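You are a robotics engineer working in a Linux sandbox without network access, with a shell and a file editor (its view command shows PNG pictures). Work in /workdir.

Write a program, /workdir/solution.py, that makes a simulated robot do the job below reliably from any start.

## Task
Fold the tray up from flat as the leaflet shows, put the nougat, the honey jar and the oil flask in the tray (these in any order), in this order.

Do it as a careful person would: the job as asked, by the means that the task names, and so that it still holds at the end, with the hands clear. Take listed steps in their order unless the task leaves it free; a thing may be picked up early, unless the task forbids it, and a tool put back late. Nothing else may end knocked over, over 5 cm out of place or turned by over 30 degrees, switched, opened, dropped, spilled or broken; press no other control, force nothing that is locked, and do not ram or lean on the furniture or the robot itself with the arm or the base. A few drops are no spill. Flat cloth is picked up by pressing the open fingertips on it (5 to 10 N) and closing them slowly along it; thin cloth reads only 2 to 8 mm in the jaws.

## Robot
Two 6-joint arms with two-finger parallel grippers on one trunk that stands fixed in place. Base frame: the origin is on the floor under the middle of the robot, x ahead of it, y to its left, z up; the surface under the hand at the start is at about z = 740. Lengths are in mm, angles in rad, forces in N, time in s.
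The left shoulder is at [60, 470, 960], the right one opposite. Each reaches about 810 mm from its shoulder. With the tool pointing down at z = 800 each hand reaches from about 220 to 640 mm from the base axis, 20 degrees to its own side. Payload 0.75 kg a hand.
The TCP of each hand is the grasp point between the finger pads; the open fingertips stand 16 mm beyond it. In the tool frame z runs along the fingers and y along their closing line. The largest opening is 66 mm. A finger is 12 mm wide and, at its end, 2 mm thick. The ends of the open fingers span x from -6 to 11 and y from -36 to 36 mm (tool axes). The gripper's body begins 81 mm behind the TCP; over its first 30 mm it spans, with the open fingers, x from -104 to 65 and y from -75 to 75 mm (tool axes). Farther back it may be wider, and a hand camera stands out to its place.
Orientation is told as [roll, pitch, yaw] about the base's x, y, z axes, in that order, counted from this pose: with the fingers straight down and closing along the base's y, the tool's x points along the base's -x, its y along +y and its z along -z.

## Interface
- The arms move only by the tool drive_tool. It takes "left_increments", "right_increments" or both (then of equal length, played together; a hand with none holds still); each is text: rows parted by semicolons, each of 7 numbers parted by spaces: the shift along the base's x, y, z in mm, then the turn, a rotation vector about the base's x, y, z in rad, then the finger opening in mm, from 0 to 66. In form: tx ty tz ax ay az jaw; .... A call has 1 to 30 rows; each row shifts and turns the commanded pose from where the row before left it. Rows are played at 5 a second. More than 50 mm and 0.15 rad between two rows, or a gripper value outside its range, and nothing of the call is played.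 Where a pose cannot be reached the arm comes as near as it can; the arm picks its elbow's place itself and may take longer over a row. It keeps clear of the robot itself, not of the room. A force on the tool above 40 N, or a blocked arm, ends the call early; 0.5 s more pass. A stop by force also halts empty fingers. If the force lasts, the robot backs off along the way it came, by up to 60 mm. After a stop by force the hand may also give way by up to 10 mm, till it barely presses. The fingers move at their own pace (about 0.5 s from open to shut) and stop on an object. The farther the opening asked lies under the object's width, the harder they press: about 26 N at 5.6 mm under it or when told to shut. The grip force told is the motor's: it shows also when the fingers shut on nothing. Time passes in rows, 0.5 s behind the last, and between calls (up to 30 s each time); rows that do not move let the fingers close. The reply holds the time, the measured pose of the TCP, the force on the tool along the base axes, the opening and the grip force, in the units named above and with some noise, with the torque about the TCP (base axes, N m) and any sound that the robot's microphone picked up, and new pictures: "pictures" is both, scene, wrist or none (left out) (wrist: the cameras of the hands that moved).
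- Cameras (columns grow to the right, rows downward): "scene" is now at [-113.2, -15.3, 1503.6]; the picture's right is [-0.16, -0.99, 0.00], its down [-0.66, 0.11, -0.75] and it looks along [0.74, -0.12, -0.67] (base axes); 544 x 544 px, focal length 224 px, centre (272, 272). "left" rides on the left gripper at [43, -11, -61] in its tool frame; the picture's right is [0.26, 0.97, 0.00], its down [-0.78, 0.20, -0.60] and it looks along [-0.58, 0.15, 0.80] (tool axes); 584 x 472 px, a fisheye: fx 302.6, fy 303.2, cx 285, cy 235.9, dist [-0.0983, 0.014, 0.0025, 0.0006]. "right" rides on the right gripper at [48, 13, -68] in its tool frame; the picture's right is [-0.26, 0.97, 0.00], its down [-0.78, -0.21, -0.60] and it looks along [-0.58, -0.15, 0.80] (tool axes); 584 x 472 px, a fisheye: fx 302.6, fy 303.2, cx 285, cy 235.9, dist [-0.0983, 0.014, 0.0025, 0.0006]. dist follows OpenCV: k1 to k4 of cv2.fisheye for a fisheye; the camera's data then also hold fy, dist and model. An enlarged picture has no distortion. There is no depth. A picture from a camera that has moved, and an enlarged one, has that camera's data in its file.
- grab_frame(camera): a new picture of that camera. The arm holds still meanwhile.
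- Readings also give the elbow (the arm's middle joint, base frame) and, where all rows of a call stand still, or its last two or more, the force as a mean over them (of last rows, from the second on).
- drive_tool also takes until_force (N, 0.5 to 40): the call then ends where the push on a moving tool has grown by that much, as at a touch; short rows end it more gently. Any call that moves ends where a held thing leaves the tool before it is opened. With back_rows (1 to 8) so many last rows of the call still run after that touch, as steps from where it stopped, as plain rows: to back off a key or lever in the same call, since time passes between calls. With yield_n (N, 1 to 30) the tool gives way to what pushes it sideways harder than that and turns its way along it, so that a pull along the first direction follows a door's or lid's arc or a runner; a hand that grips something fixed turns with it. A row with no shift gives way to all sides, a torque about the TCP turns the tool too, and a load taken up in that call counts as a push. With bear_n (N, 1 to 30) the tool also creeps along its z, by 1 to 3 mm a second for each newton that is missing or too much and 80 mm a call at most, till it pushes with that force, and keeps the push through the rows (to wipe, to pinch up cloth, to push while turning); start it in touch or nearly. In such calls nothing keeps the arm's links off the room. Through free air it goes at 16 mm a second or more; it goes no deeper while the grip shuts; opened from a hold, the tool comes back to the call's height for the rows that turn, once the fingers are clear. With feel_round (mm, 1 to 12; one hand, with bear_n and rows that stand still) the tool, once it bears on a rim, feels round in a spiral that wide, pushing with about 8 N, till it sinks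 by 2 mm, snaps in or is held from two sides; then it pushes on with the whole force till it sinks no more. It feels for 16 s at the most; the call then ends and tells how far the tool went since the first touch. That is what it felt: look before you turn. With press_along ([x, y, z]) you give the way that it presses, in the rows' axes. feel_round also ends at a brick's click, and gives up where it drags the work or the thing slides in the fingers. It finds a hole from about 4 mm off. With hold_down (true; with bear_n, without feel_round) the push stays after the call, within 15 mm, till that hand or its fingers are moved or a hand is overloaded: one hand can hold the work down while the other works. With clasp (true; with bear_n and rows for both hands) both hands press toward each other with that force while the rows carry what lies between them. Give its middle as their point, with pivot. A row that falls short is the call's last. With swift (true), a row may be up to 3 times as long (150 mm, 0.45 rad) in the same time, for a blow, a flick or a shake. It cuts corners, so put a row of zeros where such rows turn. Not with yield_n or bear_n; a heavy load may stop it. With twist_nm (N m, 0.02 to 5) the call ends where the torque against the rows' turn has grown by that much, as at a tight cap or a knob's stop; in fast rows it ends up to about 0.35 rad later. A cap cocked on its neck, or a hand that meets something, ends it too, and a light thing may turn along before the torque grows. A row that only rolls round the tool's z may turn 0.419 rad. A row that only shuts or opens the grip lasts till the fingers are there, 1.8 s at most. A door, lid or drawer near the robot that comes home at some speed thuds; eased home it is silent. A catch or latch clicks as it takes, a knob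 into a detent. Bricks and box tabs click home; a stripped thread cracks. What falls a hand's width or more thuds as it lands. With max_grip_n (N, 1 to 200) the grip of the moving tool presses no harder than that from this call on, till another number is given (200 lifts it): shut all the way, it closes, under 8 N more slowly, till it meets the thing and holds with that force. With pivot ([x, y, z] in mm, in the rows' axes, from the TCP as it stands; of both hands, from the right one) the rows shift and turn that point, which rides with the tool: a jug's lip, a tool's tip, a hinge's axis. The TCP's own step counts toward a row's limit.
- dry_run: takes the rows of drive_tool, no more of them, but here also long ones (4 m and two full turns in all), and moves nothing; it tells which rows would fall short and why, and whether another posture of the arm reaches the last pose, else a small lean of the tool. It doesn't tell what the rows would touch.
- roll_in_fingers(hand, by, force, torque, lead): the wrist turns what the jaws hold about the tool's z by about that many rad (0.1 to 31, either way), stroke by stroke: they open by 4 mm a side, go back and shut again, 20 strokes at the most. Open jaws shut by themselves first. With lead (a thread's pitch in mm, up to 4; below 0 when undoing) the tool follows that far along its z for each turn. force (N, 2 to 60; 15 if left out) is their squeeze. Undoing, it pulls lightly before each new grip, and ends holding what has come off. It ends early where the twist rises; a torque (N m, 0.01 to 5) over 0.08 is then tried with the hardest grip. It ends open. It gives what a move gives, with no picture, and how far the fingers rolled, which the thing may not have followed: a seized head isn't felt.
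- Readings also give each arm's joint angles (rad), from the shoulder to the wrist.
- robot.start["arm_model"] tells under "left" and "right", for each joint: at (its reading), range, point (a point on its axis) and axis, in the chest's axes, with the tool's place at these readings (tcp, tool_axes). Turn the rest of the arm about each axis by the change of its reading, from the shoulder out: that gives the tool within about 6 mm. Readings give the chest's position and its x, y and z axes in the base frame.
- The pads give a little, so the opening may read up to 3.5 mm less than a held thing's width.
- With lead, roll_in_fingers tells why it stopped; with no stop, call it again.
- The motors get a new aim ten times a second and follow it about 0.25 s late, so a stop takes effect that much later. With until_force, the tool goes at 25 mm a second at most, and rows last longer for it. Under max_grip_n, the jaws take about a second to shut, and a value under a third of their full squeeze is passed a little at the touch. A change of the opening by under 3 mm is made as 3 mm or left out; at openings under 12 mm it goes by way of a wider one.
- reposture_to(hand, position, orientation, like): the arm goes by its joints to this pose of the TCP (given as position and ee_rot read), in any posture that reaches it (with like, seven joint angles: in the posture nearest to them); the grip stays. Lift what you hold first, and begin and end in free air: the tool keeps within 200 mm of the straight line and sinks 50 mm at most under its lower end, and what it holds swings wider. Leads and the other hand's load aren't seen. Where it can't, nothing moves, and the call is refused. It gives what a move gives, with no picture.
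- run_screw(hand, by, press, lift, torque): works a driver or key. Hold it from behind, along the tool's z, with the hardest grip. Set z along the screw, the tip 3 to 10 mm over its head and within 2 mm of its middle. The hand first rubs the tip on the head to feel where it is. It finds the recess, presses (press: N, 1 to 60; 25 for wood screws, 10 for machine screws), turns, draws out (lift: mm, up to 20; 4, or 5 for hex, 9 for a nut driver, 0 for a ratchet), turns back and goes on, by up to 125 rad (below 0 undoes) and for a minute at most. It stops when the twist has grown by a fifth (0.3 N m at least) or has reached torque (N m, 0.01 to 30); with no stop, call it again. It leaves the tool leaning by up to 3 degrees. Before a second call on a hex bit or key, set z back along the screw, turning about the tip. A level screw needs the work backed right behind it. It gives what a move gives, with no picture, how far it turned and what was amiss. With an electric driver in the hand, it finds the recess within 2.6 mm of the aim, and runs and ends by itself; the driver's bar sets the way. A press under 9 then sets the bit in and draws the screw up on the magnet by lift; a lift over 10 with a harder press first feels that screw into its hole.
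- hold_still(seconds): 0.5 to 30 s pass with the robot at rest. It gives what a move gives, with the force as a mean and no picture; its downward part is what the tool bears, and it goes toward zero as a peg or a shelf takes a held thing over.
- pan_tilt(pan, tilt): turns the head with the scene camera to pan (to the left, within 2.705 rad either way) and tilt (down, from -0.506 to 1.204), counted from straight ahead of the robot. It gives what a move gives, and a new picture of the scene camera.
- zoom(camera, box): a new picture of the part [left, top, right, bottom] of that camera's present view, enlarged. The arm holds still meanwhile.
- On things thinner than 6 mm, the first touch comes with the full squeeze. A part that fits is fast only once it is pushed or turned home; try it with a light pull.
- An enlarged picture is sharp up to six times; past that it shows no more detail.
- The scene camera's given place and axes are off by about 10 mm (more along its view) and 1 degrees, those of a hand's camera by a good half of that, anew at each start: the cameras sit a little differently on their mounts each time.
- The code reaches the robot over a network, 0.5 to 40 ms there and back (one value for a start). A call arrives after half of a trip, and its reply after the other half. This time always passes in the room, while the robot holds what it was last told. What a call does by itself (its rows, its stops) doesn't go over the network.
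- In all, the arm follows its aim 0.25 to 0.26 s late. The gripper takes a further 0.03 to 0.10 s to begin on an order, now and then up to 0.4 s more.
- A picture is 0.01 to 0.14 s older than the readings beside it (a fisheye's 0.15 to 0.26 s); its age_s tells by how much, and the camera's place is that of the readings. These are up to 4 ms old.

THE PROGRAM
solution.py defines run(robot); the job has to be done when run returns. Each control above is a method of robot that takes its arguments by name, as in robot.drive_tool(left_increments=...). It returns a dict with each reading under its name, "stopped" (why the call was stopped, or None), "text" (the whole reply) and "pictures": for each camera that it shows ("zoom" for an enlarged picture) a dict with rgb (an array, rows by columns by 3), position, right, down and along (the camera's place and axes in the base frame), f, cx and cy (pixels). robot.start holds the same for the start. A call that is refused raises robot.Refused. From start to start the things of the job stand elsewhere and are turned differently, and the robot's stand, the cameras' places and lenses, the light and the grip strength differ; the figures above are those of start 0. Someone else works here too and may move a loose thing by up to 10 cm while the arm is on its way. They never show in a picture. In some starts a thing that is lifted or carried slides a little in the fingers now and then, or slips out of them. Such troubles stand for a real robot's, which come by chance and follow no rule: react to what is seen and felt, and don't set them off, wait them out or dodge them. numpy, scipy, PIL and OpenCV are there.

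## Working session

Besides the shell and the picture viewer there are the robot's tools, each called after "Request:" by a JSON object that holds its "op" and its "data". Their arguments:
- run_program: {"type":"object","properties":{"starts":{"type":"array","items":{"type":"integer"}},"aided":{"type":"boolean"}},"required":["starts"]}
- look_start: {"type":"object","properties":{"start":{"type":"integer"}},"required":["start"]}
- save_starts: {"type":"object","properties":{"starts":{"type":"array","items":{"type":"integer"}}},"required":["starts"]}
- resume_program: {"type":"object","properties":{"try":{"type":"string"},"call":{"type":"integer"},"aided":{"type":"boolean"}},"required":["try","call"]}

Start 0 reads:
t: 0.0
left_position: [330.1, 124.5, 1023.3]
left_ee_rot: [0.012, 0.01, -0.004]
left_wrist_force: [-0.1, -0.1, -0.4]
left_ft_torque: [0.0, 0.01, 0.01]
left_width: 66.0
left_gripper_force: 0.0
left_joint angles: [0.908, 0.286, 0.0, 1.311, 0.0, 1.56, 0.902]
left_elbow: [148.1, 358.0, 1231.1]
right_position: [263.3, -118.6, 1074.9]
right_ee_rot: [-0.014, 0.009, 0.005]
right_wrist_force: [-0.2, -0.6, -0.5]
right_ft_torque: [0.01, -0.02, 0.01]
right_width: 66.0
right_gripper_force: 0.1
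right_joint angles: [1.045, 0.175, 0.0, 1.299, 0.0, 1.686, 1.04]
right_elbow: [114.9, -373.9, 1245.2]
chest position: [-0.3, -0.1, 960.0]
chest axes: [[1.0, 0.0, 0.0], [0.0, 1.0, 0.0], [0.0, 0.0, 1.0]]
head pan, tilt: [-0.162, 0.73]
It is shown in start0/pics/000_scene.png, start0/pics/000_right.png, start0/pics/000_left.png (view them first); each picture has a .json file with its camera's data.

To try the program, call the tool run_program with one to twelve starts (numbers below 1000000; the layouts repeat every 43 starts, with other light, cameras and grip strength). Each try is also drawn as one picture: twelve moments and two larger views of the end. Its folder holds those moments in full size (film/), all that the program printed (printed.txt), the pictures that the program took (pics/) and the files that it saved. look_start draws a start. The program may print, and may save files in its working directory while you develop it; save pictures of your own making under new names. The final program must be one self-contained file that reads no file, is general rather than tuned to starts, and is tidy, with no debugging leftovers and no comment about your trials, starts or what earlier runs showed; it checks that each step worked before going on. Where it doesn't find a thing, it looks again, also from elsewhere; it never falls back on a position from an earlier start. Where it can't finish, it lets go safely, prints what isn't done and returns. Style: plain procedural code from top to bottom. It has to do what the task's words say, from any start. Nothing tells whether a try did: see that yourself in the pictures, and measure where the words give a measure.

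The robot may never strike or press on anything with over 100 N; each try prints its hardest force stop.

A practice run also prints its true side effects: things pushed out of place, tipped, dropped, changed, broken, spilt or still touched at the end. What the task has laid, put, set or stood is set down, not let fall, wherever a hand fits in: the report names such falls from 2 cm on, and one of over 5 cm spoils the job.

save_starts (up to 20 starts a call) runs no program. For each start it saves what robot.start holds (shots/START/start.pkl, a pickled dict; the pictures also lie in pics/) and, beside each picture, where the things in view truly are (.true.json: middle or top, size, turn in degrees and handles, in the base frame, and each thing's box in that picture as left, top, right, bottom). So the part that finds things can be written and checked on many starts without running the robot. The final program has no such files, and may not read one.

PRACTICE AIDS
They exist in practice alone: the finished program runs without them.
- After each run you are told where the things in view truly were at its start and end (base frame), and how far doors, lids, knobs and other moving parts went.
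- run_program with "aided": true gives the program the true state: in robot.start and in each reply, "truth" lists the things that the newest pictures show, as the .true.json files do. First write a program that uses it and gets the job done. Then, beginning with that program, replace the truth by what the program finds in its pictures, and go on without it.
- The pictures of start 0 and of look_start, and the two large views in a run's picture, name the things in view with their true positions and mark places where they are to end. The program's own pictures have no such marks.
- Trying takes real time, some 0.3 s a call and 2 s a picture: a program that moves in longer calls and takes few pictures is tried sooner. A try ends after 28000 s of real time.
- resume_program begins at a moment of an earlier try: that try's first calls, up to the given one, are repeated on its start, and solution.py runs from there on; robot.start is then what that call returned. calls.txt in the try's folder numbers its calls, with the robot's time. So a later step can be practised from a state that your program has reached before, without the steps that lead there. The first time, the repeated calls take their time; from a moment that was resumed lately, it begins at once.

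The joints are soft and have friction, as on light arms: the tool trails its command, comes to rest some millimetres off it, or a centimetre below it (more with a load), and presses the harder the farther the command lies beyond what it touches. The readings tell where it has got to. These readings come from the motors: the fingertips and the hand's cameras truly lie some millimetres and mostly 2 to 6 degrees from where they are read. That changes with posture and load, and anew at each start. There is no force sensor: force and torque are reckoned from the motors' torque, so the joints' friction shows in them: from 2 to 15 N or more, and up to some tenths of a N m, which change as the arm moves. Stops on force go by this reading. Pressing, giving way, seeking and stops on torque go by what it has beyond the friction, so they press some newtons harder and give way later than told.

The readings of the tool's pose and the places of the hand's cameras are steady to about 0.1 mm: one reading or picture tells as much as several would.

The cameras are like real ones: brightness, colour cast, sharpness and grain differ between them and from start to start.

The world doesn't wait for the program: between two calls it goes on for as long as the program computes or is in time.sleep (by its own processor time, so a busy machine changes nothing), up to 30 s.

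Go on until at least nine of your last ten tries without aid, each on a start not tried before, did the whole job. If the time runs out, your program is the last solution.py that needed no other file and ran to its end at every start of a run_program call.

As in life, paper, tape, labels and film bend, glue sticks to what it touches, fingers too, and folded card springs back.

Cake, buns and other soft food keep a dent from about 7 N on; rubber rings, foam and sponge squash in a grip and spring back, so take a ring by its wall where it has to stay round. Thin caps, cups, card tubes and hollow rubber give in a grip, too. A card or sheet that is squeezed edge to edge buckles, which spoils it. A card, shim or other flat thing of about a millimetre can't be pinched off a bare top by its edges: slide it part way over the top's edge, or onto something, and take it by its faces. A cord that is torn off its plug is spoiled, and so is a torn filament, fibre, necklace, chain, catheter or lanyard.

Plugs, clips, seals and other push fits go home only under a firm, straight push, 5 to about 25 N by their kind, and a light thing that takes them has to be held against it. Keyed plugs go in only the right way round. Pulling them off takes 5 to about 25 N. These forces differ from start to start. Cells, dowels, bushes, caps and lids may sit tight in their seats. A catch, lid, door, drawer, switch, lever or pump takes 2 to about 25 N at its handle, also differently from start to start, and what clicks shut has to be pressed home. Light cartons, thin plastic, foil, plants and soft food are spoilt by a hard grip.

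```bash
cd /workdir; ls -laR . | head -50; for f in start0/pics/*.json; do echo $f; cat $f; echo; done; nproc; free -g; python3 --version
```

```text
.:
total 16
drwxr-xr-x  4 agent agent 4096 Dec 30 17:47 .
drwxr-xr-x 22 root  root  4096 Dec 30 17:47 ..
drwxr-xr-x  2 agent agent 4096 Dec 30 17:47 pics
drwxr-xr-x  3 agent agent 4096 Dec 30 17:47 start0

./pics:
total 8
drwxr-xr-x 2 agent agent 4096 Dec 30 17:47 .
drwxr-xr-x 4 agent agent 4096 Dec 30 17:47 ..

./start0:
total 12
drwxr-xr-x 3 agent agent 4096 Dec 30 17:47 .
drwxr-xr-x 4 agent agent 4096 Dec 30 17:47 ..
drwxr-xr-x 2 agent agent 4096 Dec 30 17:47 pics

./start0/pics:
total 1152
drwxr-xr-x 2 agent agent   4096 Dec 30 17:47 .
drwxr-xr-x 3 agent agent   4096 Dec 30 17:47 ..
-rw-r--r-- 1 agent agent    268 Jan  1  1970 000_left.json
-rw-r--r-- 1 agent agent 375189 Jan  1  1970 000_left.png
-rw-r--r-- 1 agent agent    274 Jan  1  1970 000_right.json
-rw-r--r-- 1 agent agent 410147 Jan  1  1970 000_right.png
-rw-r--r-- 1 agent agent    198 Jan  1  1970 000_scene.json
-rw-r--r-- 1 agent agent 364621 Jan  1  1970 000_scene.png
start0/pics/000_left.json
{"position": [287.3, 113.2, 1084.7], "right": [-0.2506, 0.968, 0.013], "down": [0.782, 0.1945, 0.5921], "along": [0.5706, 0.1586, -0.8057], "f": 302.6, "cx": 285.0, "cy": 235.9, "fy": 303.2, "dist": [-0.0983, 0.014, 0.0025, 0.0006], "model": "fisheye", "age_s": 0.173}
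start0/pics/000_right.json
{"position": [216.5, -105.6, 1142.5], "right": [0.2523, 0.9675, -0.0167], "down": [0.7811, -0.1935, 0.5937], "along": [0.5711, -0.1628, -0.8045], "f": 302.6, "cx": 285.0, "cy": 235.9, "fy": 303.2, "dist": [-0.0983, 0.014, 0.0025, 0.0006], "model": "fisheye", "age_s": 0.214}
start0/pics/000_scene.json
{"position": [-113.2, -15.3, 1503.6], "right": [-0.1611, -0.9869, 0.0], "down": [-0.6578, 0.1074, -0.7455], "along": [0.7358, -0.1201, -0.6665], "f": 223.6, "cx": 272.0, "cy": 272.0, "age_s": 0.045}
2
               total        used        free      shared  buff/cache   available
Mem:               3           0           3           0           0           3
Swap:              0           0           0
Python 3.13.15
```

View /workdir/start0/pics/000_scene.png

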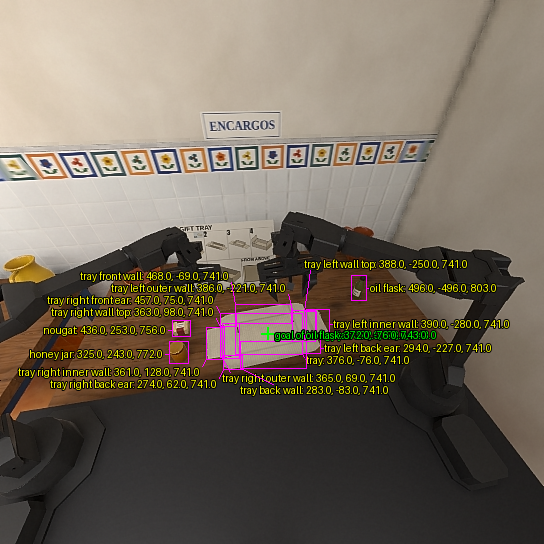

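View /workdir/start0/pics/000_right.png

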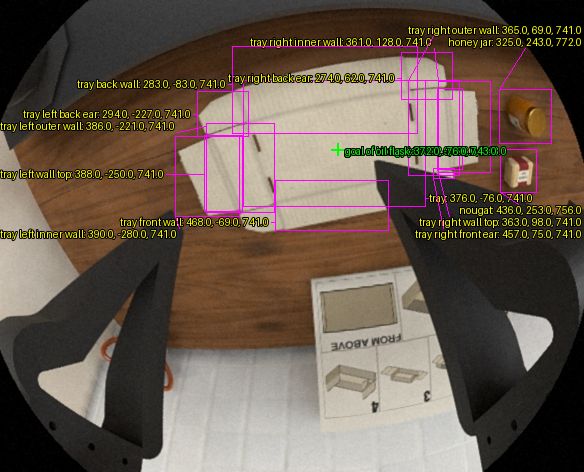

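View /workdir/start0/pics/000_left.png

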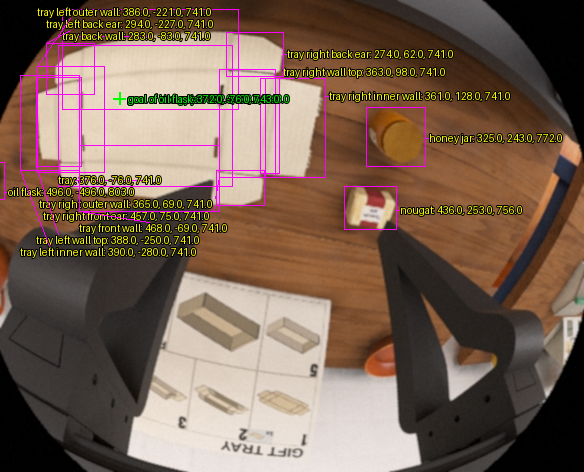

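Request:
{"op": "save_starts", "data": {"starts": [0,1,2,3,4,5,6,7,8,9,10,11,12,13,14,15,16,17,18,19]}}

```text
shots/0: start.pkl, pics/000_scene.true.json, pics/000_right.true.json, pics/000_left.true.json
shots/1: start.pkl, pics/000_scene.true.json, pics/000_right.true.json, pics/000_left.true.json
shots/2: start.pkl, pics/000_scene.true.json, pics/000_right.true.json, pics/000_left.true.json
shots/3: start.pkl, pics/000_scene.true.json, pics/000_right.true.json, pics/000_left.true.json
shots/4: start.pkl, pics/000_scene.true.json, pics/000_right.true.json, pics/000_left.true.json
shots/5: start.pkl, pics/000_scene.true.json, pics/000_right.true.json, pics/000_left.true.json
shots/6: start.pkl, pics/000_scene.true.json, pics/000_right.true.json, pics/000_left.true.json
shots/7: start.pkl, pics/000_scene.true.json, pics/000_right.true.json, pics/000_left.true.json
shots/8: start.pkl, pics/000_scene.true.json, pics/000_right.true.json, pics/000_left.true.json
shots/9: start.pkl, pics/000_scene.true.json, pics/000_right.true.json, pics/000_left.true.json
shots/10: start.pkl, pics/000_scene.true.json, pics/000_right.true.json, pics/000_left.true.json
shots/11: start.pkl, pics/000_scene.true.json, pics/000_right.true.json, pics/000_left.true.json
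shots/12: start.pkl, pics/000_scene.true.json, pics/000_right.true.json, pics/000_left.true.json
shots/13: start.pkl, pics/000_scene.true.json, pics/000_right.true.json, pics/000_left.true.json
shots/14: start.pkl, pics/000_scene.true.json, pics/000_right.true.json, pics/000_left.true.json
shots/15: start.pkl, pics/000_scene.true.json, pics/000_right.true.json, pics/000_left.true.json
shots/16: start.pkl, pics/000_scene.true.json, pics/000_right.true.json, pics/000_left.true.json
shots/17: start.pkl, pics/000_scene.true.json, pics/000_right.true.json, pics/000_left.true.json
shots/18: start.pkl, pics/000_scene.true.json, pics/000_right.true.json, pics/000_left.true.json
shots/19: start.pkl, pics/000_scene.true.json, pics/000_right.true.json, pics/000_left.true.json
```

```bash
cd /workdir; ls -R shots | head -30; ls pics | head; cat shots/0/pics/*scene.true.json 2>/dev/null || find . -name "*.true.json" | head
```

```text
shots:
0
1
10
11
12
13
14
15
16
17
18
19
2
3
4
5
6
7
8
9

shots/0:
pics
start.pkl

shots/0/pics:
000_left.json
000_left.png
000_left.true.json
{"time_s": 0.0, "things": [{"name": "tray", "centre": [376.0, -76.0, 741.0], "size": [236.0, 133.0, 3.0], "yaw": 94.0, "tilt": 0, "foot_top_z": [740.0, 743.0], "box": [235, 313, 302, 354]}, {"name": "nougat", "centre": [436.0, 253.0, 756.0], "size": [58.0, 46.0, 32.0], "yaw": -86.0, "tilt": 0, "foot_top_z": [740.0, 772.0], "box": [172, 320, 190, 336]}, {"name": "tray inside", "top": [372.0, -76.0, 743.0], "size": [192.0, 106.0], "yaw": 94.0}, {"name": "honey jar", "centre": [325.0, 243.0, 772.0], "size": [52.0, 52.0, 65.0], "yaw": 64.0, "tilt": 0, "foot_top_z": [740.0, 805.0], "box": [169, 341, 188, 363]}, {"name": "oil flask", "centre": [496.0, -496.0, 803.0], "size": [39.0, 39.0, 127.0], "yaw": -166.0, "tilt":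 0, "foot_top_z": [740.0, 867.0], "box": [351, 275, 366, 300]}, {"name": "tray right inner wall", "centre": [361.0, 128.0, 741.0], "handles": [[360.0, 146.0, 741.0]], "moves": "turns", "axis": [1.0, 0.07, 0.0], "pivot": [363.0, 102.0, 741.0], "now": 0.0, "shut_open": [90.0, 0.0], "box": [206, 327, 222, 359]}, {"name": "tray right wall top", "centre": [363.0, 98.0, 741.0], "moves": "turns", "axis": [1.0, 0.07, 0.0], "pivot": [363.0, 95.0, 741.0], "now": 0.0, "shut_open": [90.0, 0.0], "box": [220, 327, 224, 357]}, {"name": "tray right outer wall", "centre": [365.0, 69.0, 741.0], "moves": "turns", "axis": [1.0, 0.07, 0.0], "pivot": [367.0, 42.0, 741.0], "now": 0.0, "shut_open": [90.0, 0.0], "box": [222, 323, 239, 358]}, {"name": "tray right back ear", "centre": [274.0, 62.0, 741.0], "handles": [[276.0, 87.0, 741.0]], "moves": "turns", "axis": [1.0, 0.07, 0.0], "pivot": [274.0, 32.0, 741.0], "now": 0.0, "shut_open": [90.0, 0.0], "box": [223, 355, 242, 369]}, {"name": "tray right front ear", "centre": [457.0, 75.0, 741.0], "handles": [[451.0, 99.0, 741.0]], "moves": "turns", "axis": [1.0, 0.07, 0.0], "pivot": [461.0, 45.0, 741.0], "now": 0.0, "shut_open": [90.0, 0.0], "box": [220, 313, 236, 326]}, {"name": "tray back wall", "centre": [283.0, -83.0, 741.0], "moves": "turns", "axis": [-0.07, 1.0, 0.0], "pivot": [309.0, -81.0, 741.0], "now": 0.0, "shut_open": [90.0, 0.0], "box": [240, 341, 306, 368]}, {"name": "tray left back ear", "centre": [294.0, -227.0, 741.0], "handles": [[300.0, -251.0, 741.0]], "moves": "turns", "axis": [-1.0, -0.07, 0.0], "pivot": [290.0, -197.0, 741.0], "now": 0.0, "shut_open": [90.0, 0.0], "box": [302, 339, 320, 353]}, {"name": "tray left outer wall", "centre": [386.0, -221.0, 741.0], "moves": "turns", "axis": [-1.0, -0.07, 0.0], "pivot": [384.0, -194.0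, 741.0], "now": 0.0, "shut_open": [90.0, 0.0], "box": [292, 310, 315, 341]}, {"name": "tray front wall", "centre": [468.0, -69.0, 741.0], "moves": "turns", "axis": [0.07, -1.0, 0.0], "pivot": [442.0, -71.0, 741.0], "now": 0.0, "shut_open": [90.0, 0.0], "box": [235, 304, 291, 323]}, {"name": "tray left wall top", "centre": [388.0, -250.0, 741.0], "moves": "turns", "axis": [-1.0, -0.07, 0.0], "pivot": [388.0, -247.0, 741.0], "now": 0.0, "shut_open": [90.0, 0.0], "box": [304, 311, 316, 337]}, {"name": "tray left inner wall", "centre": [390.0, -280.0, 741.0], "handles": [[391.0, -298.0, 741.0]], "moves": "turns", "axis": [-1.0, -0.07, 0.0], "pivot": [388.0, -254.0, 741.0], "now": 0.0, "shut_open": [90.0, 0.0], "box": [306, 309, 329, 337]}]}
```

```bash
cd /workdir; cat > show_start.py <<'E'
import pickle,sys,json,numpy as np
d=pickle.load(open('shots/0/start.pkl','rb'))
for k,v in d.items():
    if k=='pictures':
        for c,p in v.items(): print(c,{a:(b.shape if a=='rgb' else b) for a,b in p.items()})
    else: print(k,':',v)
E
python3 show_start.py; python3 -c "import cv2,scipy,numpy;print(cv2.__version__,scipy.__version__,numpy.__version__)"; pip list 2>/dev/null
```

```text
stopped : None
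text : t: 0.0
left_position: [330.1, 124.5, 1023.3]
left_ee_rot: [0.012, 0.01, -0.004]
left_wrist_force: [-0.1, -0.1, -0.4]
left_ft_torque: [0.0, 0.01, 0.01]
left_width: 66.0
left_gripper_force: 0.0
left_joint angles: [0.908, 0.286, 0.0, 1.311, 0.0, 1.56, 0.902]
left_elbow: [148.1, 358.0, 1231.1]
right_position: [263.3, -118.6, 1074.9]
right_ee_rot: [-0.014, 0.009, 0.005]
right_wrist_force: [-0.2, -0.6, -0.5]
right_ft_torque: [0.01, -0.02, 0.01]
right_width: 66.0
right_gripper_force: 0.1
right_joint angles: [1.045, 0.175, 0.0, 1.299, 0.0, 1.686, 1.04]
right_elbow: [114.9, -373.9, 1245.2]
chest position: [-0.3, -0.1, 960.0]
chest axes: [[1.0, 0.0, 0.0], [0.0, 1.0, 0.0], [0.0, 0.0, 1.0]]
head pan, tilt: [-0.162, 0.73]
t : 0.0
left_position : [330.1, 124.5, 1023.3]
left_ee_rot : [0.012, 0.01, -0.004]
left_wrist_force : [-0.1, -0.1, -0.4]
left_ft_torque : [0.0, 0.01, 0.01]
left_width : 66.0
left_gripper_force : 0.0
left_joint angles : [0.908, 0.286, 0.0, 1.311, 0.0, 1.56, 0.902]
left_elbow : [148.1, 358.0, 1231.1]
right_position : [263.3, -118.6, 1074.9]
right_ee_rot : [-0.014, 0.009, 0.005]
right_wrist_force : [-0.2, -0.6, -0.5]
right_ft_torque : [0.01, -0.02, 0.01]
right_width : 66.0
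right_gripper_force : 0.1
right_joint angles : [1.045, 0.175, 0.0, 1.299, 0.0, 1.686, 1.04]
right_elbow : [114.9, -373.9, 1245.2]
chest position : [-0.3, -0.1, 960.0]
chest axes : [[1.0, 0.0, 0.0], [0.0, 1.0, 0.0], [0.0, 0.0, 1.0]]
head pan, tilt : [-0.162, 0.73]
scene {'position': array([-113.2,  -15.3, 1503.6]), 'right': array([-0.1611, -0.9869,  0.    ]), 'down': array([-0.6578,  0.1074, -0.7455]), 'along': array([ 0.7358, -0.1201, -0.6665]), 'f': 223.6, 'cx': 272.0, 'cy': 272.0, 'age_s': 0.045, 'rgb': (544, 544, 3)}
right {'position': array([ 216.5, -105.6, 1142.5]), 'right': array([ 0.2523,  0.9675, -0.0167]), 'down': array([ 0.7811, -0.1935,  0.5937]), 'along': array([ 0.5711, -0.1628, -0.8045]), 'f': 302.6, 'cx': 285.0, 'cy': 235.9, 'fy': 303.2, 'dist': array([-0.0983,  0.014 ,  0.0025,  0.0006]), 'model': 'fisheye', 'age_s': 0.214, 'rgb': (472, 584, 3)}
left {'position': array([ 287.3,  113.2, 1084.7]), 'right': array([-0.2506,  0.968 ,  0.013 ]), 'down': array([0.782 , 0.1945, 0.5921]), 'along': array([ 0.5706,  0.1586, -0.8057]), 'f': 302.6, 'cx': 285.0, 'cy': 235.9, 'fy': 303.2, 'dist': array([-0.0983,  0.014 ,  0.0025,  0.0006]), 'model': 'fisheye', 'age_s': 0.173, 'rgb': (472, 584, 3)}
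arm_model : {'left': {'at': [0.90687, 0.28693, 0.0, 1.31004, 0.00052, 1.56085, 0.90181], 'range': [[-3.05433, 3.05433], [-1.81514, 1.22173], [0.0, 0.0], [0.03491, 3.10669], [-3.05433, 3.05433], [-1.8326, 2.19911], [-3.05433, 3.05433]], 'point': [[60.0, 470.0, -48.0], [60.0, 470.0, 0.0], [60.0, 470.0, 0.0], [147.5, 358.1, 270.9], [270.7, 200.7, 265.6], [332.3, 121.9, 263.0], [331.2, 123.3, 158.3]], 'axis': [[0.0, 0.0, -1.0], [0.7876, 0.6162, 0.0], [0.0, 0.0, 0.0], [0.7876, 0.6162, 0.0], [-0.616, 0.7873, 0.0262], [0.7876, 0.6162, -0.0005], [0.0104, -0.0125, 0.9999]], 'slides': [False, False, False, False, False, False, False], 'tcp': [330.3, 124.4, 63.3], 'tool_axes': [[-0.9999, 0.0042, 0.0097], [0.0043, 0.9999, 0.0124], [-0.0096, 0.0125, -0.9999]]}, 'right': {'at': [1.04632, 0.17436, 0.0, 1.29765, 0.0007, 1.68599, 1.04074], 'range': [[-3.05433, 3.05433], [-1.81514, 1.22173], [0.0, 0.0], [0.03491, 3.10669], [-3.05433, 3.05433], [-1.8326, 2.19911], [-3.05433, 3.05433]], 'point': [[60.0, -470.0, -48.0], [60.0, -470.0, 0.0], [60.0, -470.0, 0.0], [115.4, -374.2, 285.1], [215.1, -201.9, 304.8], [265.0, -115.8, 314.7], [264.0, -117.2, 209.9]], 'axis': [[0.0, 0.0, 1.0], [-0.8656, 0.5008, 0.0], [0.0, 0.0, 0.0], [-0.8656, 0.5008, 0.0], [0.4984, 0.8614, 0.0985], [-0.8656, 0.5007, 0.0007], [-0.0089, -0.014, -0.9999]], 'slides': [False, False, False, False, False, False, False], 'tcp': [263.3, -118.6, 114.9], 'tool_axes': [[-1.0, -0.0047, 0.0082], [-0.0048, 0.9999, -0.0139], [-0.0081, -0.014, -0.9999]]}}
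4.12.0 1.16.1 2.3.5
```

```bash
cd /workdir; cat > summ.py <<'E'
import json,sys,glob
for s in range(43):
    try:
        T={}
        for c in ['scene','left','right']:
            for t in json.load(open(f'shots/{s}/pics/000_{c}.true.json'))['things']: T[t['name']]=t
    except FileNotFoundError: continue
    o=f'{s}: '
    for n in ['tray','nougat','honey jar','oil flask']:
        t=T.get(n)
        o+= f"{n} {[int(x) for x in t['centre']]} {[int(x) for x in t['size']]} y{int(t['yaw'])} | " if t else f'{n} ? | '
    print(o)
E
python3 summ.py
```

```text
0: tray [376, -76, 741] [236, 133, 3] y94 | nougat [436, 253, 756] [58, 46, 32] y-86 | honey jar [325, 243, 772] [52, 52, 65] y64 | oil flask [496, -496, 803] [39, 39, 127] y-166 | 
1: tray [428, -88, 741] [236, 133, 3] y-65 | nougat [311, 354, 756] [58, 46, 32] y-144 | honey jar [383, 219, 772] [52, 52, 65] y110 | oil flask [512, -384, 803] [39, 39, 127] y175 | 
2: tray [307, -103, 741] [236, 133, 3] y-84 | nougat [436, 121, 756] [58, 46, 32] y-123 | honey jar [333, 256, 772] [52, 52, 65] y166 | oil flask [440, -324, 803] [39, 39, 127] y-95 | 
3: tray [253, -65, 741] [236, 133, 3] y77 | nougat [493, 203, 756] [58, 46, 32] y-52 | honey jar [410, 292, 772] [52, 52, 65] y-95 | oil flask [276, -322, 803] [39, 39, 127] y158 | 
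4: tray [423, -60, 741] [236, 133, 3] y125 | nougat [453, 253, 756] [58, 46, 32] y-143 | honey jar [347, 298, 772] [52, 52, 65] y119 | oil flask [359, -361, 803] [39, 39, 127] y106 | 
5: tray [369, -102, 741] [236, 133, 3] y-130 | nougat [590, 223, 756] [58, 46, 32] y-55 | honey jar [394, 266, 772] [52, 52, 65] y-2 | oil flask [305, -344, 803] [39, 39, 127] y137 | 
6: tray [332, -6, 741] [236, 133, 3] y-112 | nougat [577, 190, 756] [58, 46, 32] y-21 | honey jar [469, 453, 772] [52, 52, 65] y-178 | oil flask [419, -311, 803] [39, 39, 127] y-144 | 
7: tray [347, -92, 741] [236, 133, 3] y117 | nougat [628, 173, 756] [58, 46, 32] y-16 | honey jar [304, 237, 772] [52, 52, 65] y-128 | oil flask [537, -399, 803] [39, 39, 127] y145 | 
8: tray [268, -16, 741] [236, 133, 3] y-74 | nougat [506, 125, 756] [58, 46, 32] y-8 | honey jar [306, 212, 772] [52, 52, 65] y-16 | oil flask [503, -152, 803] [39, 39, 127] y27 | 
9: tray [332, -95, 741] [236, 133, 3] y111 | nougat [423, 242, 756] [58, 46, 32] y134 | honey jar [495, 326, 772] [52, 52, 65] y3 | oil flask [462, -404, 803] [39, 39, 127] y87 | 
10: tray [460, 69, 741] [236, 133, 3] y-81 | nougat [339, 307, 756] [58, 46, 32] y-36 | honey jar [516, 294, 772] [52, 52, 65] y71 | oil flask [502, -332, 803] [39, 39, 127] y40 | 
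11: tray [507, 13, 741] [236, 133, 3] y80 | nougat [339, 291, 756] [58, 46, 32] y76 | honey jar [396, 194, 772] [52, 52, 65] y-87 | oil flask [294, -365, 803] [39, 39, 127] y-28 | 
12: tray [520, 16, 741] [236, 133, 3] y-83 | nougat [441, 284, 756] [58, 46, 32] y11 | honey jar [294, 242, 772] [52, 52, 65] y92 | oil flask [551, -434, 803] [39, 39, 127] y-104 | 
13: tray [469, -39, 741] [236, 133, 3] y-97 | nougat [523, 367, 756] [58, 46, 32] y27 | honey jar [366, 188, 772] [52, 52, 65] y108 | oil flask [425, -335, 803] [39, 39, 127] y175 | 
14: tray [375, 17, 741] [236, 133, 3] y-72 | nougat [591, 193, 756] [58, 46, 32] y-134 | honey jar [378, 412, 772] [52, 52, 65] y-175 | oil flask [362, -396, 803] [39, 39, 127] y-42 | 
15: tray [476, -5, 741] [236, 133, 3] y-112 | nougat [508, 285, 756] [58, 46, 32] y175 | honey jar [413, 302, 772] [52, 52, 65] y48 | oil flask [310, -298, 803] [39, 39, 127] y17 | 
16: tray [358, 61, 741] [236, 133, 3] y-55 | nougat [484, 404, 756] [58, 46, 32] y76 | honey jar [408, 332, 772] [52, 52, 65] y-174 | oil flask [557, -170, 803] [39, 39, 127] y-139 | 
17: tray [493, -35, 741] [236, 133, 3] y-81 | nougat [569, 284, 756] [58, 46, 32] y102 | honey jar [395, 232, 772] [52, 52, 65] y-172 | oil flask [534, -334, 803] [39, 39, 127] y-11 | 
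18: tray [353, -104, 741] [236, 133, 3] y-69 | nougat [536, 38, 756] [58, 46, 32] y-12 | honey jar [328, 241, 772] [52, 52, 65] y136 | oil flask [558, -314, 803] [39, 39, 127] y-74 | 
19: tray [431, -11, 741] [236, 133, 3] y-95 | nougat [368, 302, 756] [58, 46, 32] y43 | honey jar [270, 333, 772] [52, 52, 65] y87 | oil flask [550, -354, 803] [39, 39, 127] y70 | 
```

Request:
{"op": "save_starts", "data": {"starts": [20,21,22,23,24,25,26,27,28,29,30,31]}}

```text
shots/20: start.pkl, pics/000_scene.true.json, pics/000_right.true.json, pics/000_left.true.json
shots/21: start.pkl, pics/000_scene.true.json, pics/000_right.true.json, pics/000_left.true.json
shots/22: start.pkl, pics/000_scene.true.json, pics/000_right.true.json, pics/000_left.true.json
shots/23: start.pkl, pics/000_scene.true.json, pics/000_right.true.json, pics/000_left.true.json
shots/24: start.pkl, pics/000_scene.true.json, pics/000_right.true.json, pics/000_left.true.json
shots/25: start.pkl, pics/000_scene.true.json, pics/000_right.true.json, pics/000_left.true.json
shots/26: start.pkl, pics/000_scene.true.json, pics/000_right.true.json, pics/000_left.true.json
shots/27: start.pkl, pics/000_scene.true.json, pics/000_right.true.json, pics/000_left.true.json
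shots/28: start.pkl, pics/000_scene.true.json, pics/000_right.true.json, pics/000_left.true.json
shots/29: start.pkl, pics/000_scene.true.json, pics/000_right.true.json, pics/000_left.true.json
shots/30: start.pkl, pics/000_scene.true.json, pics/000_right.true.json, pics/000_left.true.json
shots/31: start.pkl, pics/000_scene.true.json, pics/000_right.true.json, pics/000_left.true.json
```

```bash
cd /workdir; python3 summ.py | tail -12; cat > solution.py <<'E'
import numpy as np
def run(robot):
    r=robot.drive_tool(left_increments=";".join(["0 30 0 0 0 0 66"]*7), right_increments=";".join(["0 -30 0 0 0 0 66"]*7), pictures="both")
    print(r['text'])
    r=robot.zoom(camera="scene",box=[170,205,290,300])
    print(r['text'])
    r=robot.zoom(camera="scene",box=[180,215,240,265])
    r=robot.zoom(camera="scene",box=[220,215,280,265])
    r=robot.zoom(camera="scene",box=[180,245,240,295])
    r=robot.zoom(camera="scene",box=[220,245,280,295])
    r=robot.zoom(camera="scene",box=[190,280,350,390])
    print({k:(v if k!='rgb' else v.shape) for k,v in r['pictures']['zoom'].items()})
E
```

```text
20: tray [450, 17, 741] [236, 133, 3] y-87 | nougat [642, 266, 756] [58, 46, 32] y144 | honey jar [455, 302, 772] [52, 52, 65] y-25 | oil flask [338, -251, 803] [39, 39, 127] y47 | 
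21: tray [455, -6, 741] [236, 133, 3] y101 | nougat [403, 299, 756] [58, 46, 32] y-116 | honey jar [279, 229, 772] [52, 52, 65] y29 | oil flask [490, -342, 803] [39, 39, 127] y129 | 
22: tray [384, -53, 741] [236, 133, 3] y99 | nougat [358, 336, 756] [58, 46, 32] y138 | honey jar [372, 229, 772] [52, 52, 65] y-158 | oil flask [603, -315, 803] [39, 39, 127] y22 | 
23: tray [487, 22, 741] [236, 133, 3] y-72 | nougat [394, 479, 756] [58, 46, 32] y16 | honey jar [507, 349, 772] [52, 52, 65] y-61 | oil flask [319, -185, 803] [39, 39, 127] y27 | 
24: tray [366, 77, 741] [236, 133, 3] y76 | nougat [520, 386, 756] [58, 46, 32] y134 | honey jar [318, 337, 772] [52, 52, 65] y-127 | oil flask [495, -254, 803] [39, 39, 127] y-61 | 
25: tray [441, -68, 741] [236, 133, 3] y-82 | nougat [473, 284, 756] [58, 46, 32] y11 | honey jar [374, 256, 772] [52, 52, 65] y113 | oil flask [388, -321, 803] [39, 39, 127] y112 | 
26: tray [456, 141, 741] [236, 133, 3] y101 | nougat [409, 444, 756] [58, 46, 32] y-177 | honey jar [650, 389, 772] [52, 52, 65] y-99 | oil flask [667, -238, 803] [39, 39, 127] y-16 | 
27: tray [379, -42, 741] [236, 133, 3] y-82 | nougat [563, 0, 756] [58, 46, 32] y-84 | honey jar [497, 196, 772] [52, 52, 65] y-150 | oil flask [276, -453, 803] [39, 39, 127] y115 | 
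28: tray [329, 79, 741] [236, 133, 3] y-91 | nougat [564, 247, 756] [58, 46, 32] y10 | honey jar [412, 411, 772] [52, 52, 65] y133 | oil flask [317, -404, 803] [39, 39, 127] y87 | 
29: tray [480, -56, 741] [236, 133, 3] y118 | nougat [380, 397, 756] [58, 46, 32] y72 | honey jar [478, 311, 772] [52, 52, 65] y-166 | oil flask [266, -191, 803] [39, 39, 127] y127 | 
30: tray [371, 28, 741] [236, 133, 3] y68 | nougat [493, 310, 756] [58, 46, 32] y-94 | honey jar [204, 174, 772] [52, 52, 65] y117 | oil flask [225, -358, 803] [39, 39, 127] y-13 | 
31: tray [482, 13, 741] [236, 133, 3] y80 | nougat [388, 223, 756] [58, 46, 32] y-119 | honey jar [329, 318, 772] [52, 52, 65] y10 | oil flask [542, -370, 803] [39, 39, 127] y-55 | 
```

Request:
{"op": "run_program", "data": {"starts": [0]}}

```text
start 0: the program ran to its end; ended at 2 s after 7 calls; force stops 0; side effects: none; picture: runs/003_start0/film.png
truly, at the start (base frame, mm): tray middle [376.0, -76.0, 741.0], turned 94.0 degrees; nougat middle [436.0, 253.0, 756.0], turned -86.0 degrees; tray inside top [372.0, -76.0, 743.0], turned 94.0 degrees; honey jar middle [325.0, 243.0, 772.0], turned 64.0 degrees; oil flask middle [496.0, -496.0, 803.0], turned -166.0 degrees; tray right inner wall middle [361.0, 128.0, 741.0], turned to 0.0 degrees (shut 90.0, open 0.0); tray right wall top middle [363.0, 98.0, 741.0], turned to 0.0 degrees (shut 90.0, open 0.0); tray right outer wall middle [365.0, 69.0, 741.0], turned to 0.0 degrees (shut 90.0, open 0.0); tray right back ear middle [274.0, 62.0, 741.0], turned to 0.0 degrees (shut 90.0, open 0.0); tray right front ear middle [457.0, 75.0, 741.0], turned to 0.0 degrees (shut 90.0, open 0.0); tray back wall middle [283.0, -83.0, 741.0], turned to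 0.0 degrees (shut 90.0, open 0.0); tray left back ear middle [294.0, -227.0, 741.0], turned to 0.0 degrees (shut 90.0, open 0.0); tray left outer wall middle [386.0, -221.0, 741.0], turned to 0.0 degrees (shut 90.0, open 0.0); tray front wall middle [468.0, -69.0, 741.0], turned to 0.0 degrees (shut 90.0, open 0.0); tray left wall top middle [388.0, -250.0, 741.0], turned to 0.0 degrees (shut 90.0, open 0.0); tray left inner wall middle [390.0, -280.0, 741.0], turned to 0.0 degrees (shut 90.0, open 0.0)
truly, at the end (base frame, mm): tray middle [376.0, -76.0, 741.0], turned 94.0 degrees; nougat middle [436.0, 253.0, 756.0], turned -86.0 degrees; tray inside top [372.0, -76.0, 743.0], turned 94.0 degrees; honey jar middle [325.0, 243.0, 772.0], turned 64.0 degrees; oil flask middle [496.0, -496.0, 803.0], turned -166.0 degrees; tray right inner wall middle [361.0, 128.0, 741.0], turned to 0.0 degrees (shut 90.0, open 0.0); tray left back ear middle [294.0, -227.0, 741.0], turned to 0.0 degrees (shut 90.0, open 0.0); tray left inner wall middle [390.0, -280.0, 741.0], turned to 0.0 degrees (shut 90.0, open 0.0); tray left wall top middle [388.0, -250.0, 741.0], turned to 0.0 degrees (shut 90.0, open 0.0); tray right wall top middle [363.0, 98.0, 741.0], turned to 0.0 degrees (shut 90.0, open 0.0); tray left outer wall middle [386.0, -221.0, 741.0], turned to 0.0 degrees (shut 90.0, open 0.0); tray right outer wall middle [365.0, 69.0, 741.0], turned to 0.0 degrees (shut 90.0, open 0.0); tray right back ear middle [274.0, 62.0, 741.0], turned to 0.0 degrees (shut 90.0, open 0.0); tray right front ear middle [457.0, 75.0, 741.0], turned to 0.0 degrees (shut 90.0, open 0.0); tray left front ear middle [477.0, -214.0, 741.0], turned to 0.0 degrees (shut 90.0, open 0.0);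 tray back wall middle [283.0, -83.0, 741.0], turned to 0.0 degrees (shut 90.0, open 0.0)
truly, parts that move: tray right inner wall turns from 90 (shut) to 0 (open) degrees: 0 at the start, 0 to 0 on the way, 0 at the end; tray right wall top turns from 90 (shut) to 0 (open) degrees: 0 at the start, 0 to 0 on the way, 0 at the end; tray right outer wall turns from 90 (shut) to 0 (open) degrees: 0 at the start, 0 to 0 on the way, 0 at the end; tray right back ear turns from 90 (shut) to 0 (open) degrees: 0 at the start, 0 to 0 on the way, 0 at the end; tray right front ear turns from 90 (shut) to 0 (open) degrees: 0 at the start, 0 to 0 on the way, 0 at the end; tray back wall turns from 90 (shut) to 0 (open) degrees: 0 at the start, 0 to 0 on the way, 0 at the end; tray left back ear turns from 90 (shut) to 0 (open) degrees: 0 at the start, 0 to 0 on the way, 0 at the end; tray left outer wall turns from 90 (shut) to 0 (open) degrees: 0 at the start, 0 to 0 on the way, 0 at the end
t: 1.9
left_position: [331.0, 333.7, 1024.7]
left_ee_rot: [0.009, 0.017, -0.002]
left_wrist_force: [4.7, -2.5, 2.3]
left_ft_torque: [0.02, 0.12, 0.0]
left_width: 66.0
left_gripper_force: 0.1
left_joint angles: [0.466, -0.164, 0.0, 1.871, 0.002, 1.454, 0.464]
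left_elbow: [69.1, 466.1, 1266.1]
right_position: [265.1, -325.6, 1078.1]
right_ee_rot: [-0.005, 0.005, 0.002]
right_wrist_force: [3.4, 2.7, 2.4]
right_ft_torque: [0.12, -0.11, -0.06]
right_width: 66.0
right_gripper_force: 0.0
right_joint angles: [0.614, -0.351, 0.0, 1.869, 0.0, 1.632, 0.611]
right_elbow: [21.0, -497.1, 1262.2]
left joints allow a turn about the tool's z of: [3.491, -2.443]
right joints allow a turn about the tool's z of: [2.443, -3.665]
chest position: [-0.3, -0.1, 960.0]
chest axes: [[1.0, 0.0, 0.0], [0.0, 1.0, 0.0], [0.0, 0.0, 1.0]]
head pan, tilt: [-0.162, 0.73]
4.53 times; it has an f, cx and cy of its own
{'position': array([-113.2,  -15.3, 1503.6]), 'right': array([-0.1611, -0.9869,  0.    ]), 'down': array([-0.6578,  0.1074, -0.7455]), 'along': array([ 0.7358, -0.1201, -0.6665]), 'f': 760.4, 'cx': 278.8, 'cy': 57.8, 'age_s': 0.021, 'rgb': (544, 544, 3)}
```

```bash
cd /workdir; ls -R runs/003_start0; cat runs/003_start0/calls.txt
```

```text
runs/003_start0:
calls.txt
film
film.png
pics
printed.txt
solution.py

runs/003_start0/film:
00_0s.png
01_0s.png
02_0s.png
03_2s.png
04_2s.png
05_2s.png
06_2s.png
07_2s.png
08_2s.png
09_2s.png
10_2s.png
11_2s.png

runs/003_start0/pics:
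000_left.json
000_left.png
000_right.json
000_right.png
000_scene.json
000_scene.png
001_left.json
001_left.png
001_right.json
001_right.png
001_scene.json
001_scene.png
002_zoom.json
002_zoom.png
003_zoom.json
003_zoom.png
004_zoom.json
004_zoom.png
005_zoom.json
005_zoom.png
006_zoom.json
006_zoom.png
007_zoom.json
007_zoom.png
1 1.9 s drive_tool
2 2.0 s zoom
3 2.0 s zoom
4 2.0 s zoom
5 2.1 s zoom
6 2.1 s zoom
7 2.1 s zoom
```

View /workdir/runs/003_start0/film.png

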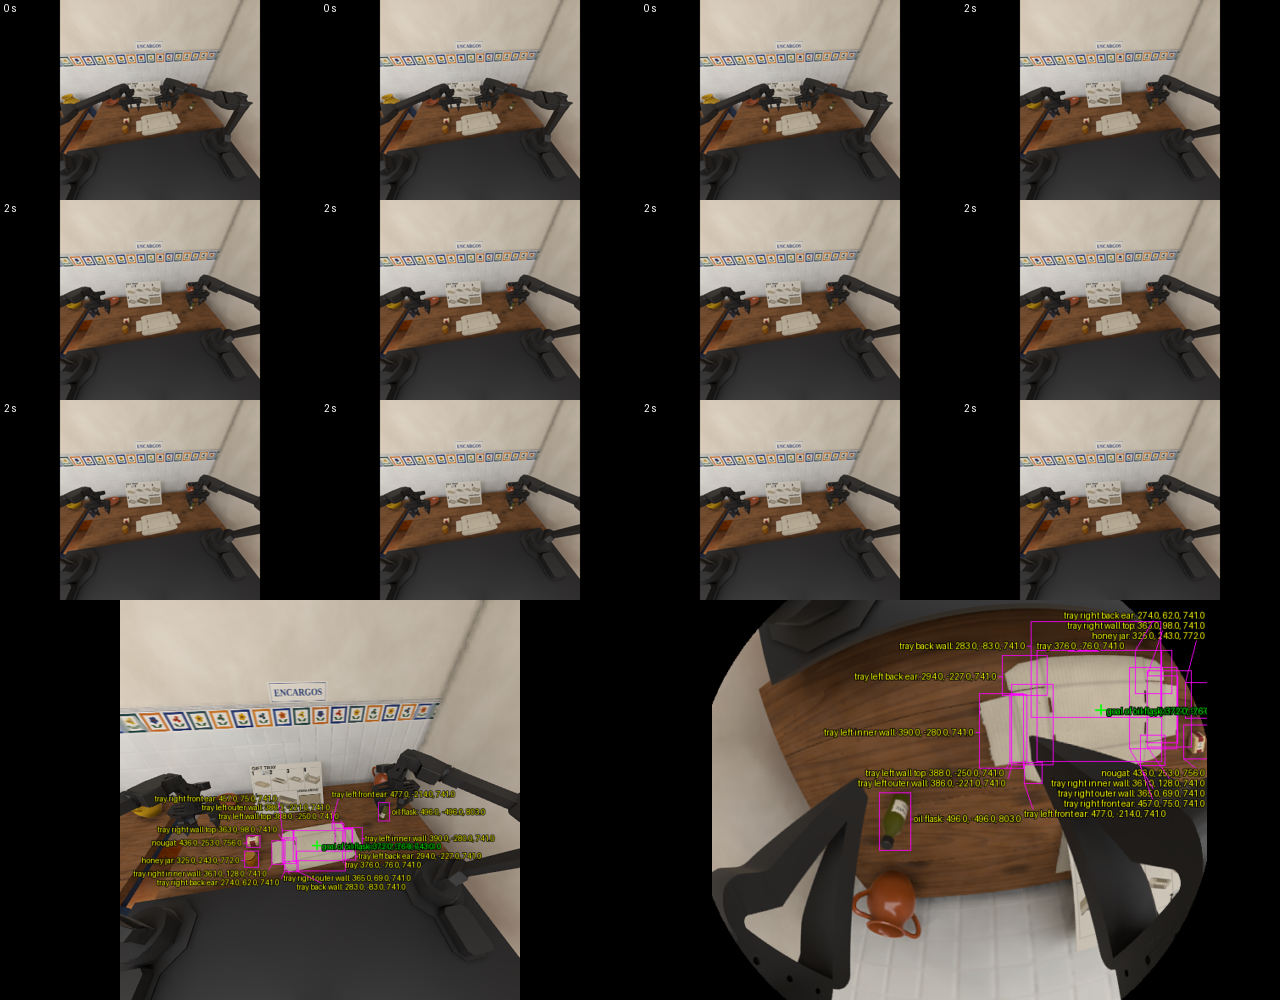

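View /workdir/runs/003_start0/pics/002_zoom.png

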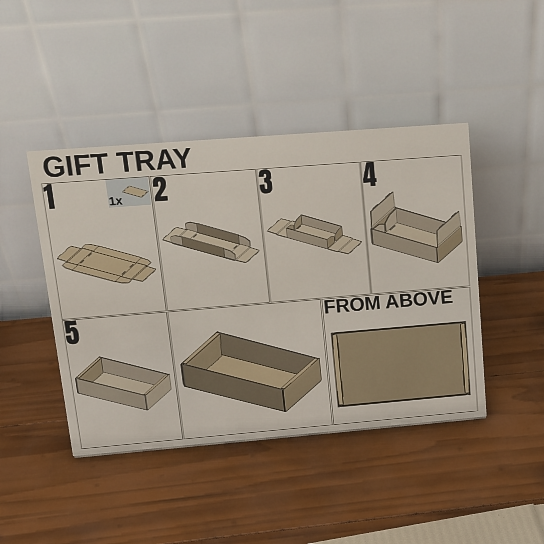

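View /workdir/runs/003_start0/pics/007_zoom.png

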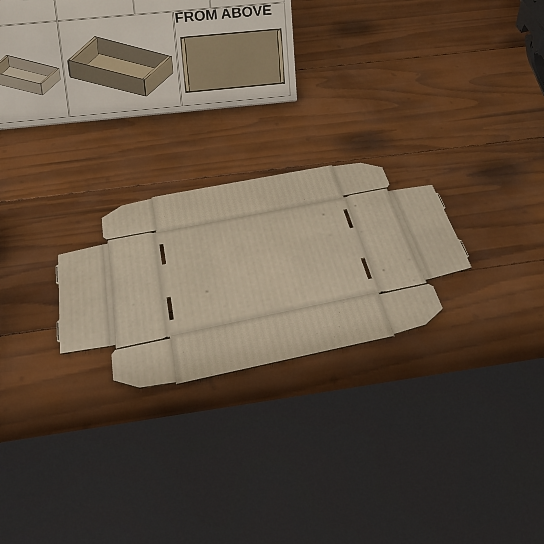

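```bash
cd /workdir; mkdir -p tmp; cat > mont.py <<'E'
import sys,cv2,numpy as np
def mont(files,out,cols=2,scale=1.0,labels=None):
    ims=[cv2.imread(f) if isinstance(f,str) else f for f in files]
    ims=[cv2.resize(i,None,fx=scale,fy=scale,interpolation=cv2.INTER_AREA if scale<1 else cv2.INTER_CUBIC) for i in ims]
    h=max(i.shape[0] for i in ims); w=max(i.shape[1] for i in ims)
    rows=(len(ims)+cols-1)//cols
    M=np.zeros((rows*h,cols*w,3),np.uint8)
    for k,i in enumerate(ims):
        r,c=divmod(k,cols); M[r*h:r*h+i.shape[0],c*w:c*w+i.shape[1]]=i
        lab=labels[k] if labels else (files[k].split('/')[-1][:-4] if isinstance(files[k],str) else '')
        cv2.putText(M,lab,(c*w+3,r*h+14),0,0.45,(0,255,255),1)
    cv2.imwrite(out,M)
if __name__=='__main__':
    mont(sys.argv[4:],sys.argv[1],int(sys.argv[2]),float(sys.argv[3]))
E
python3 mont.py tmp/m.png 2 1 runs/003_start0/pics/00[3-6]_zoom.png
```

```text
(no output)
```

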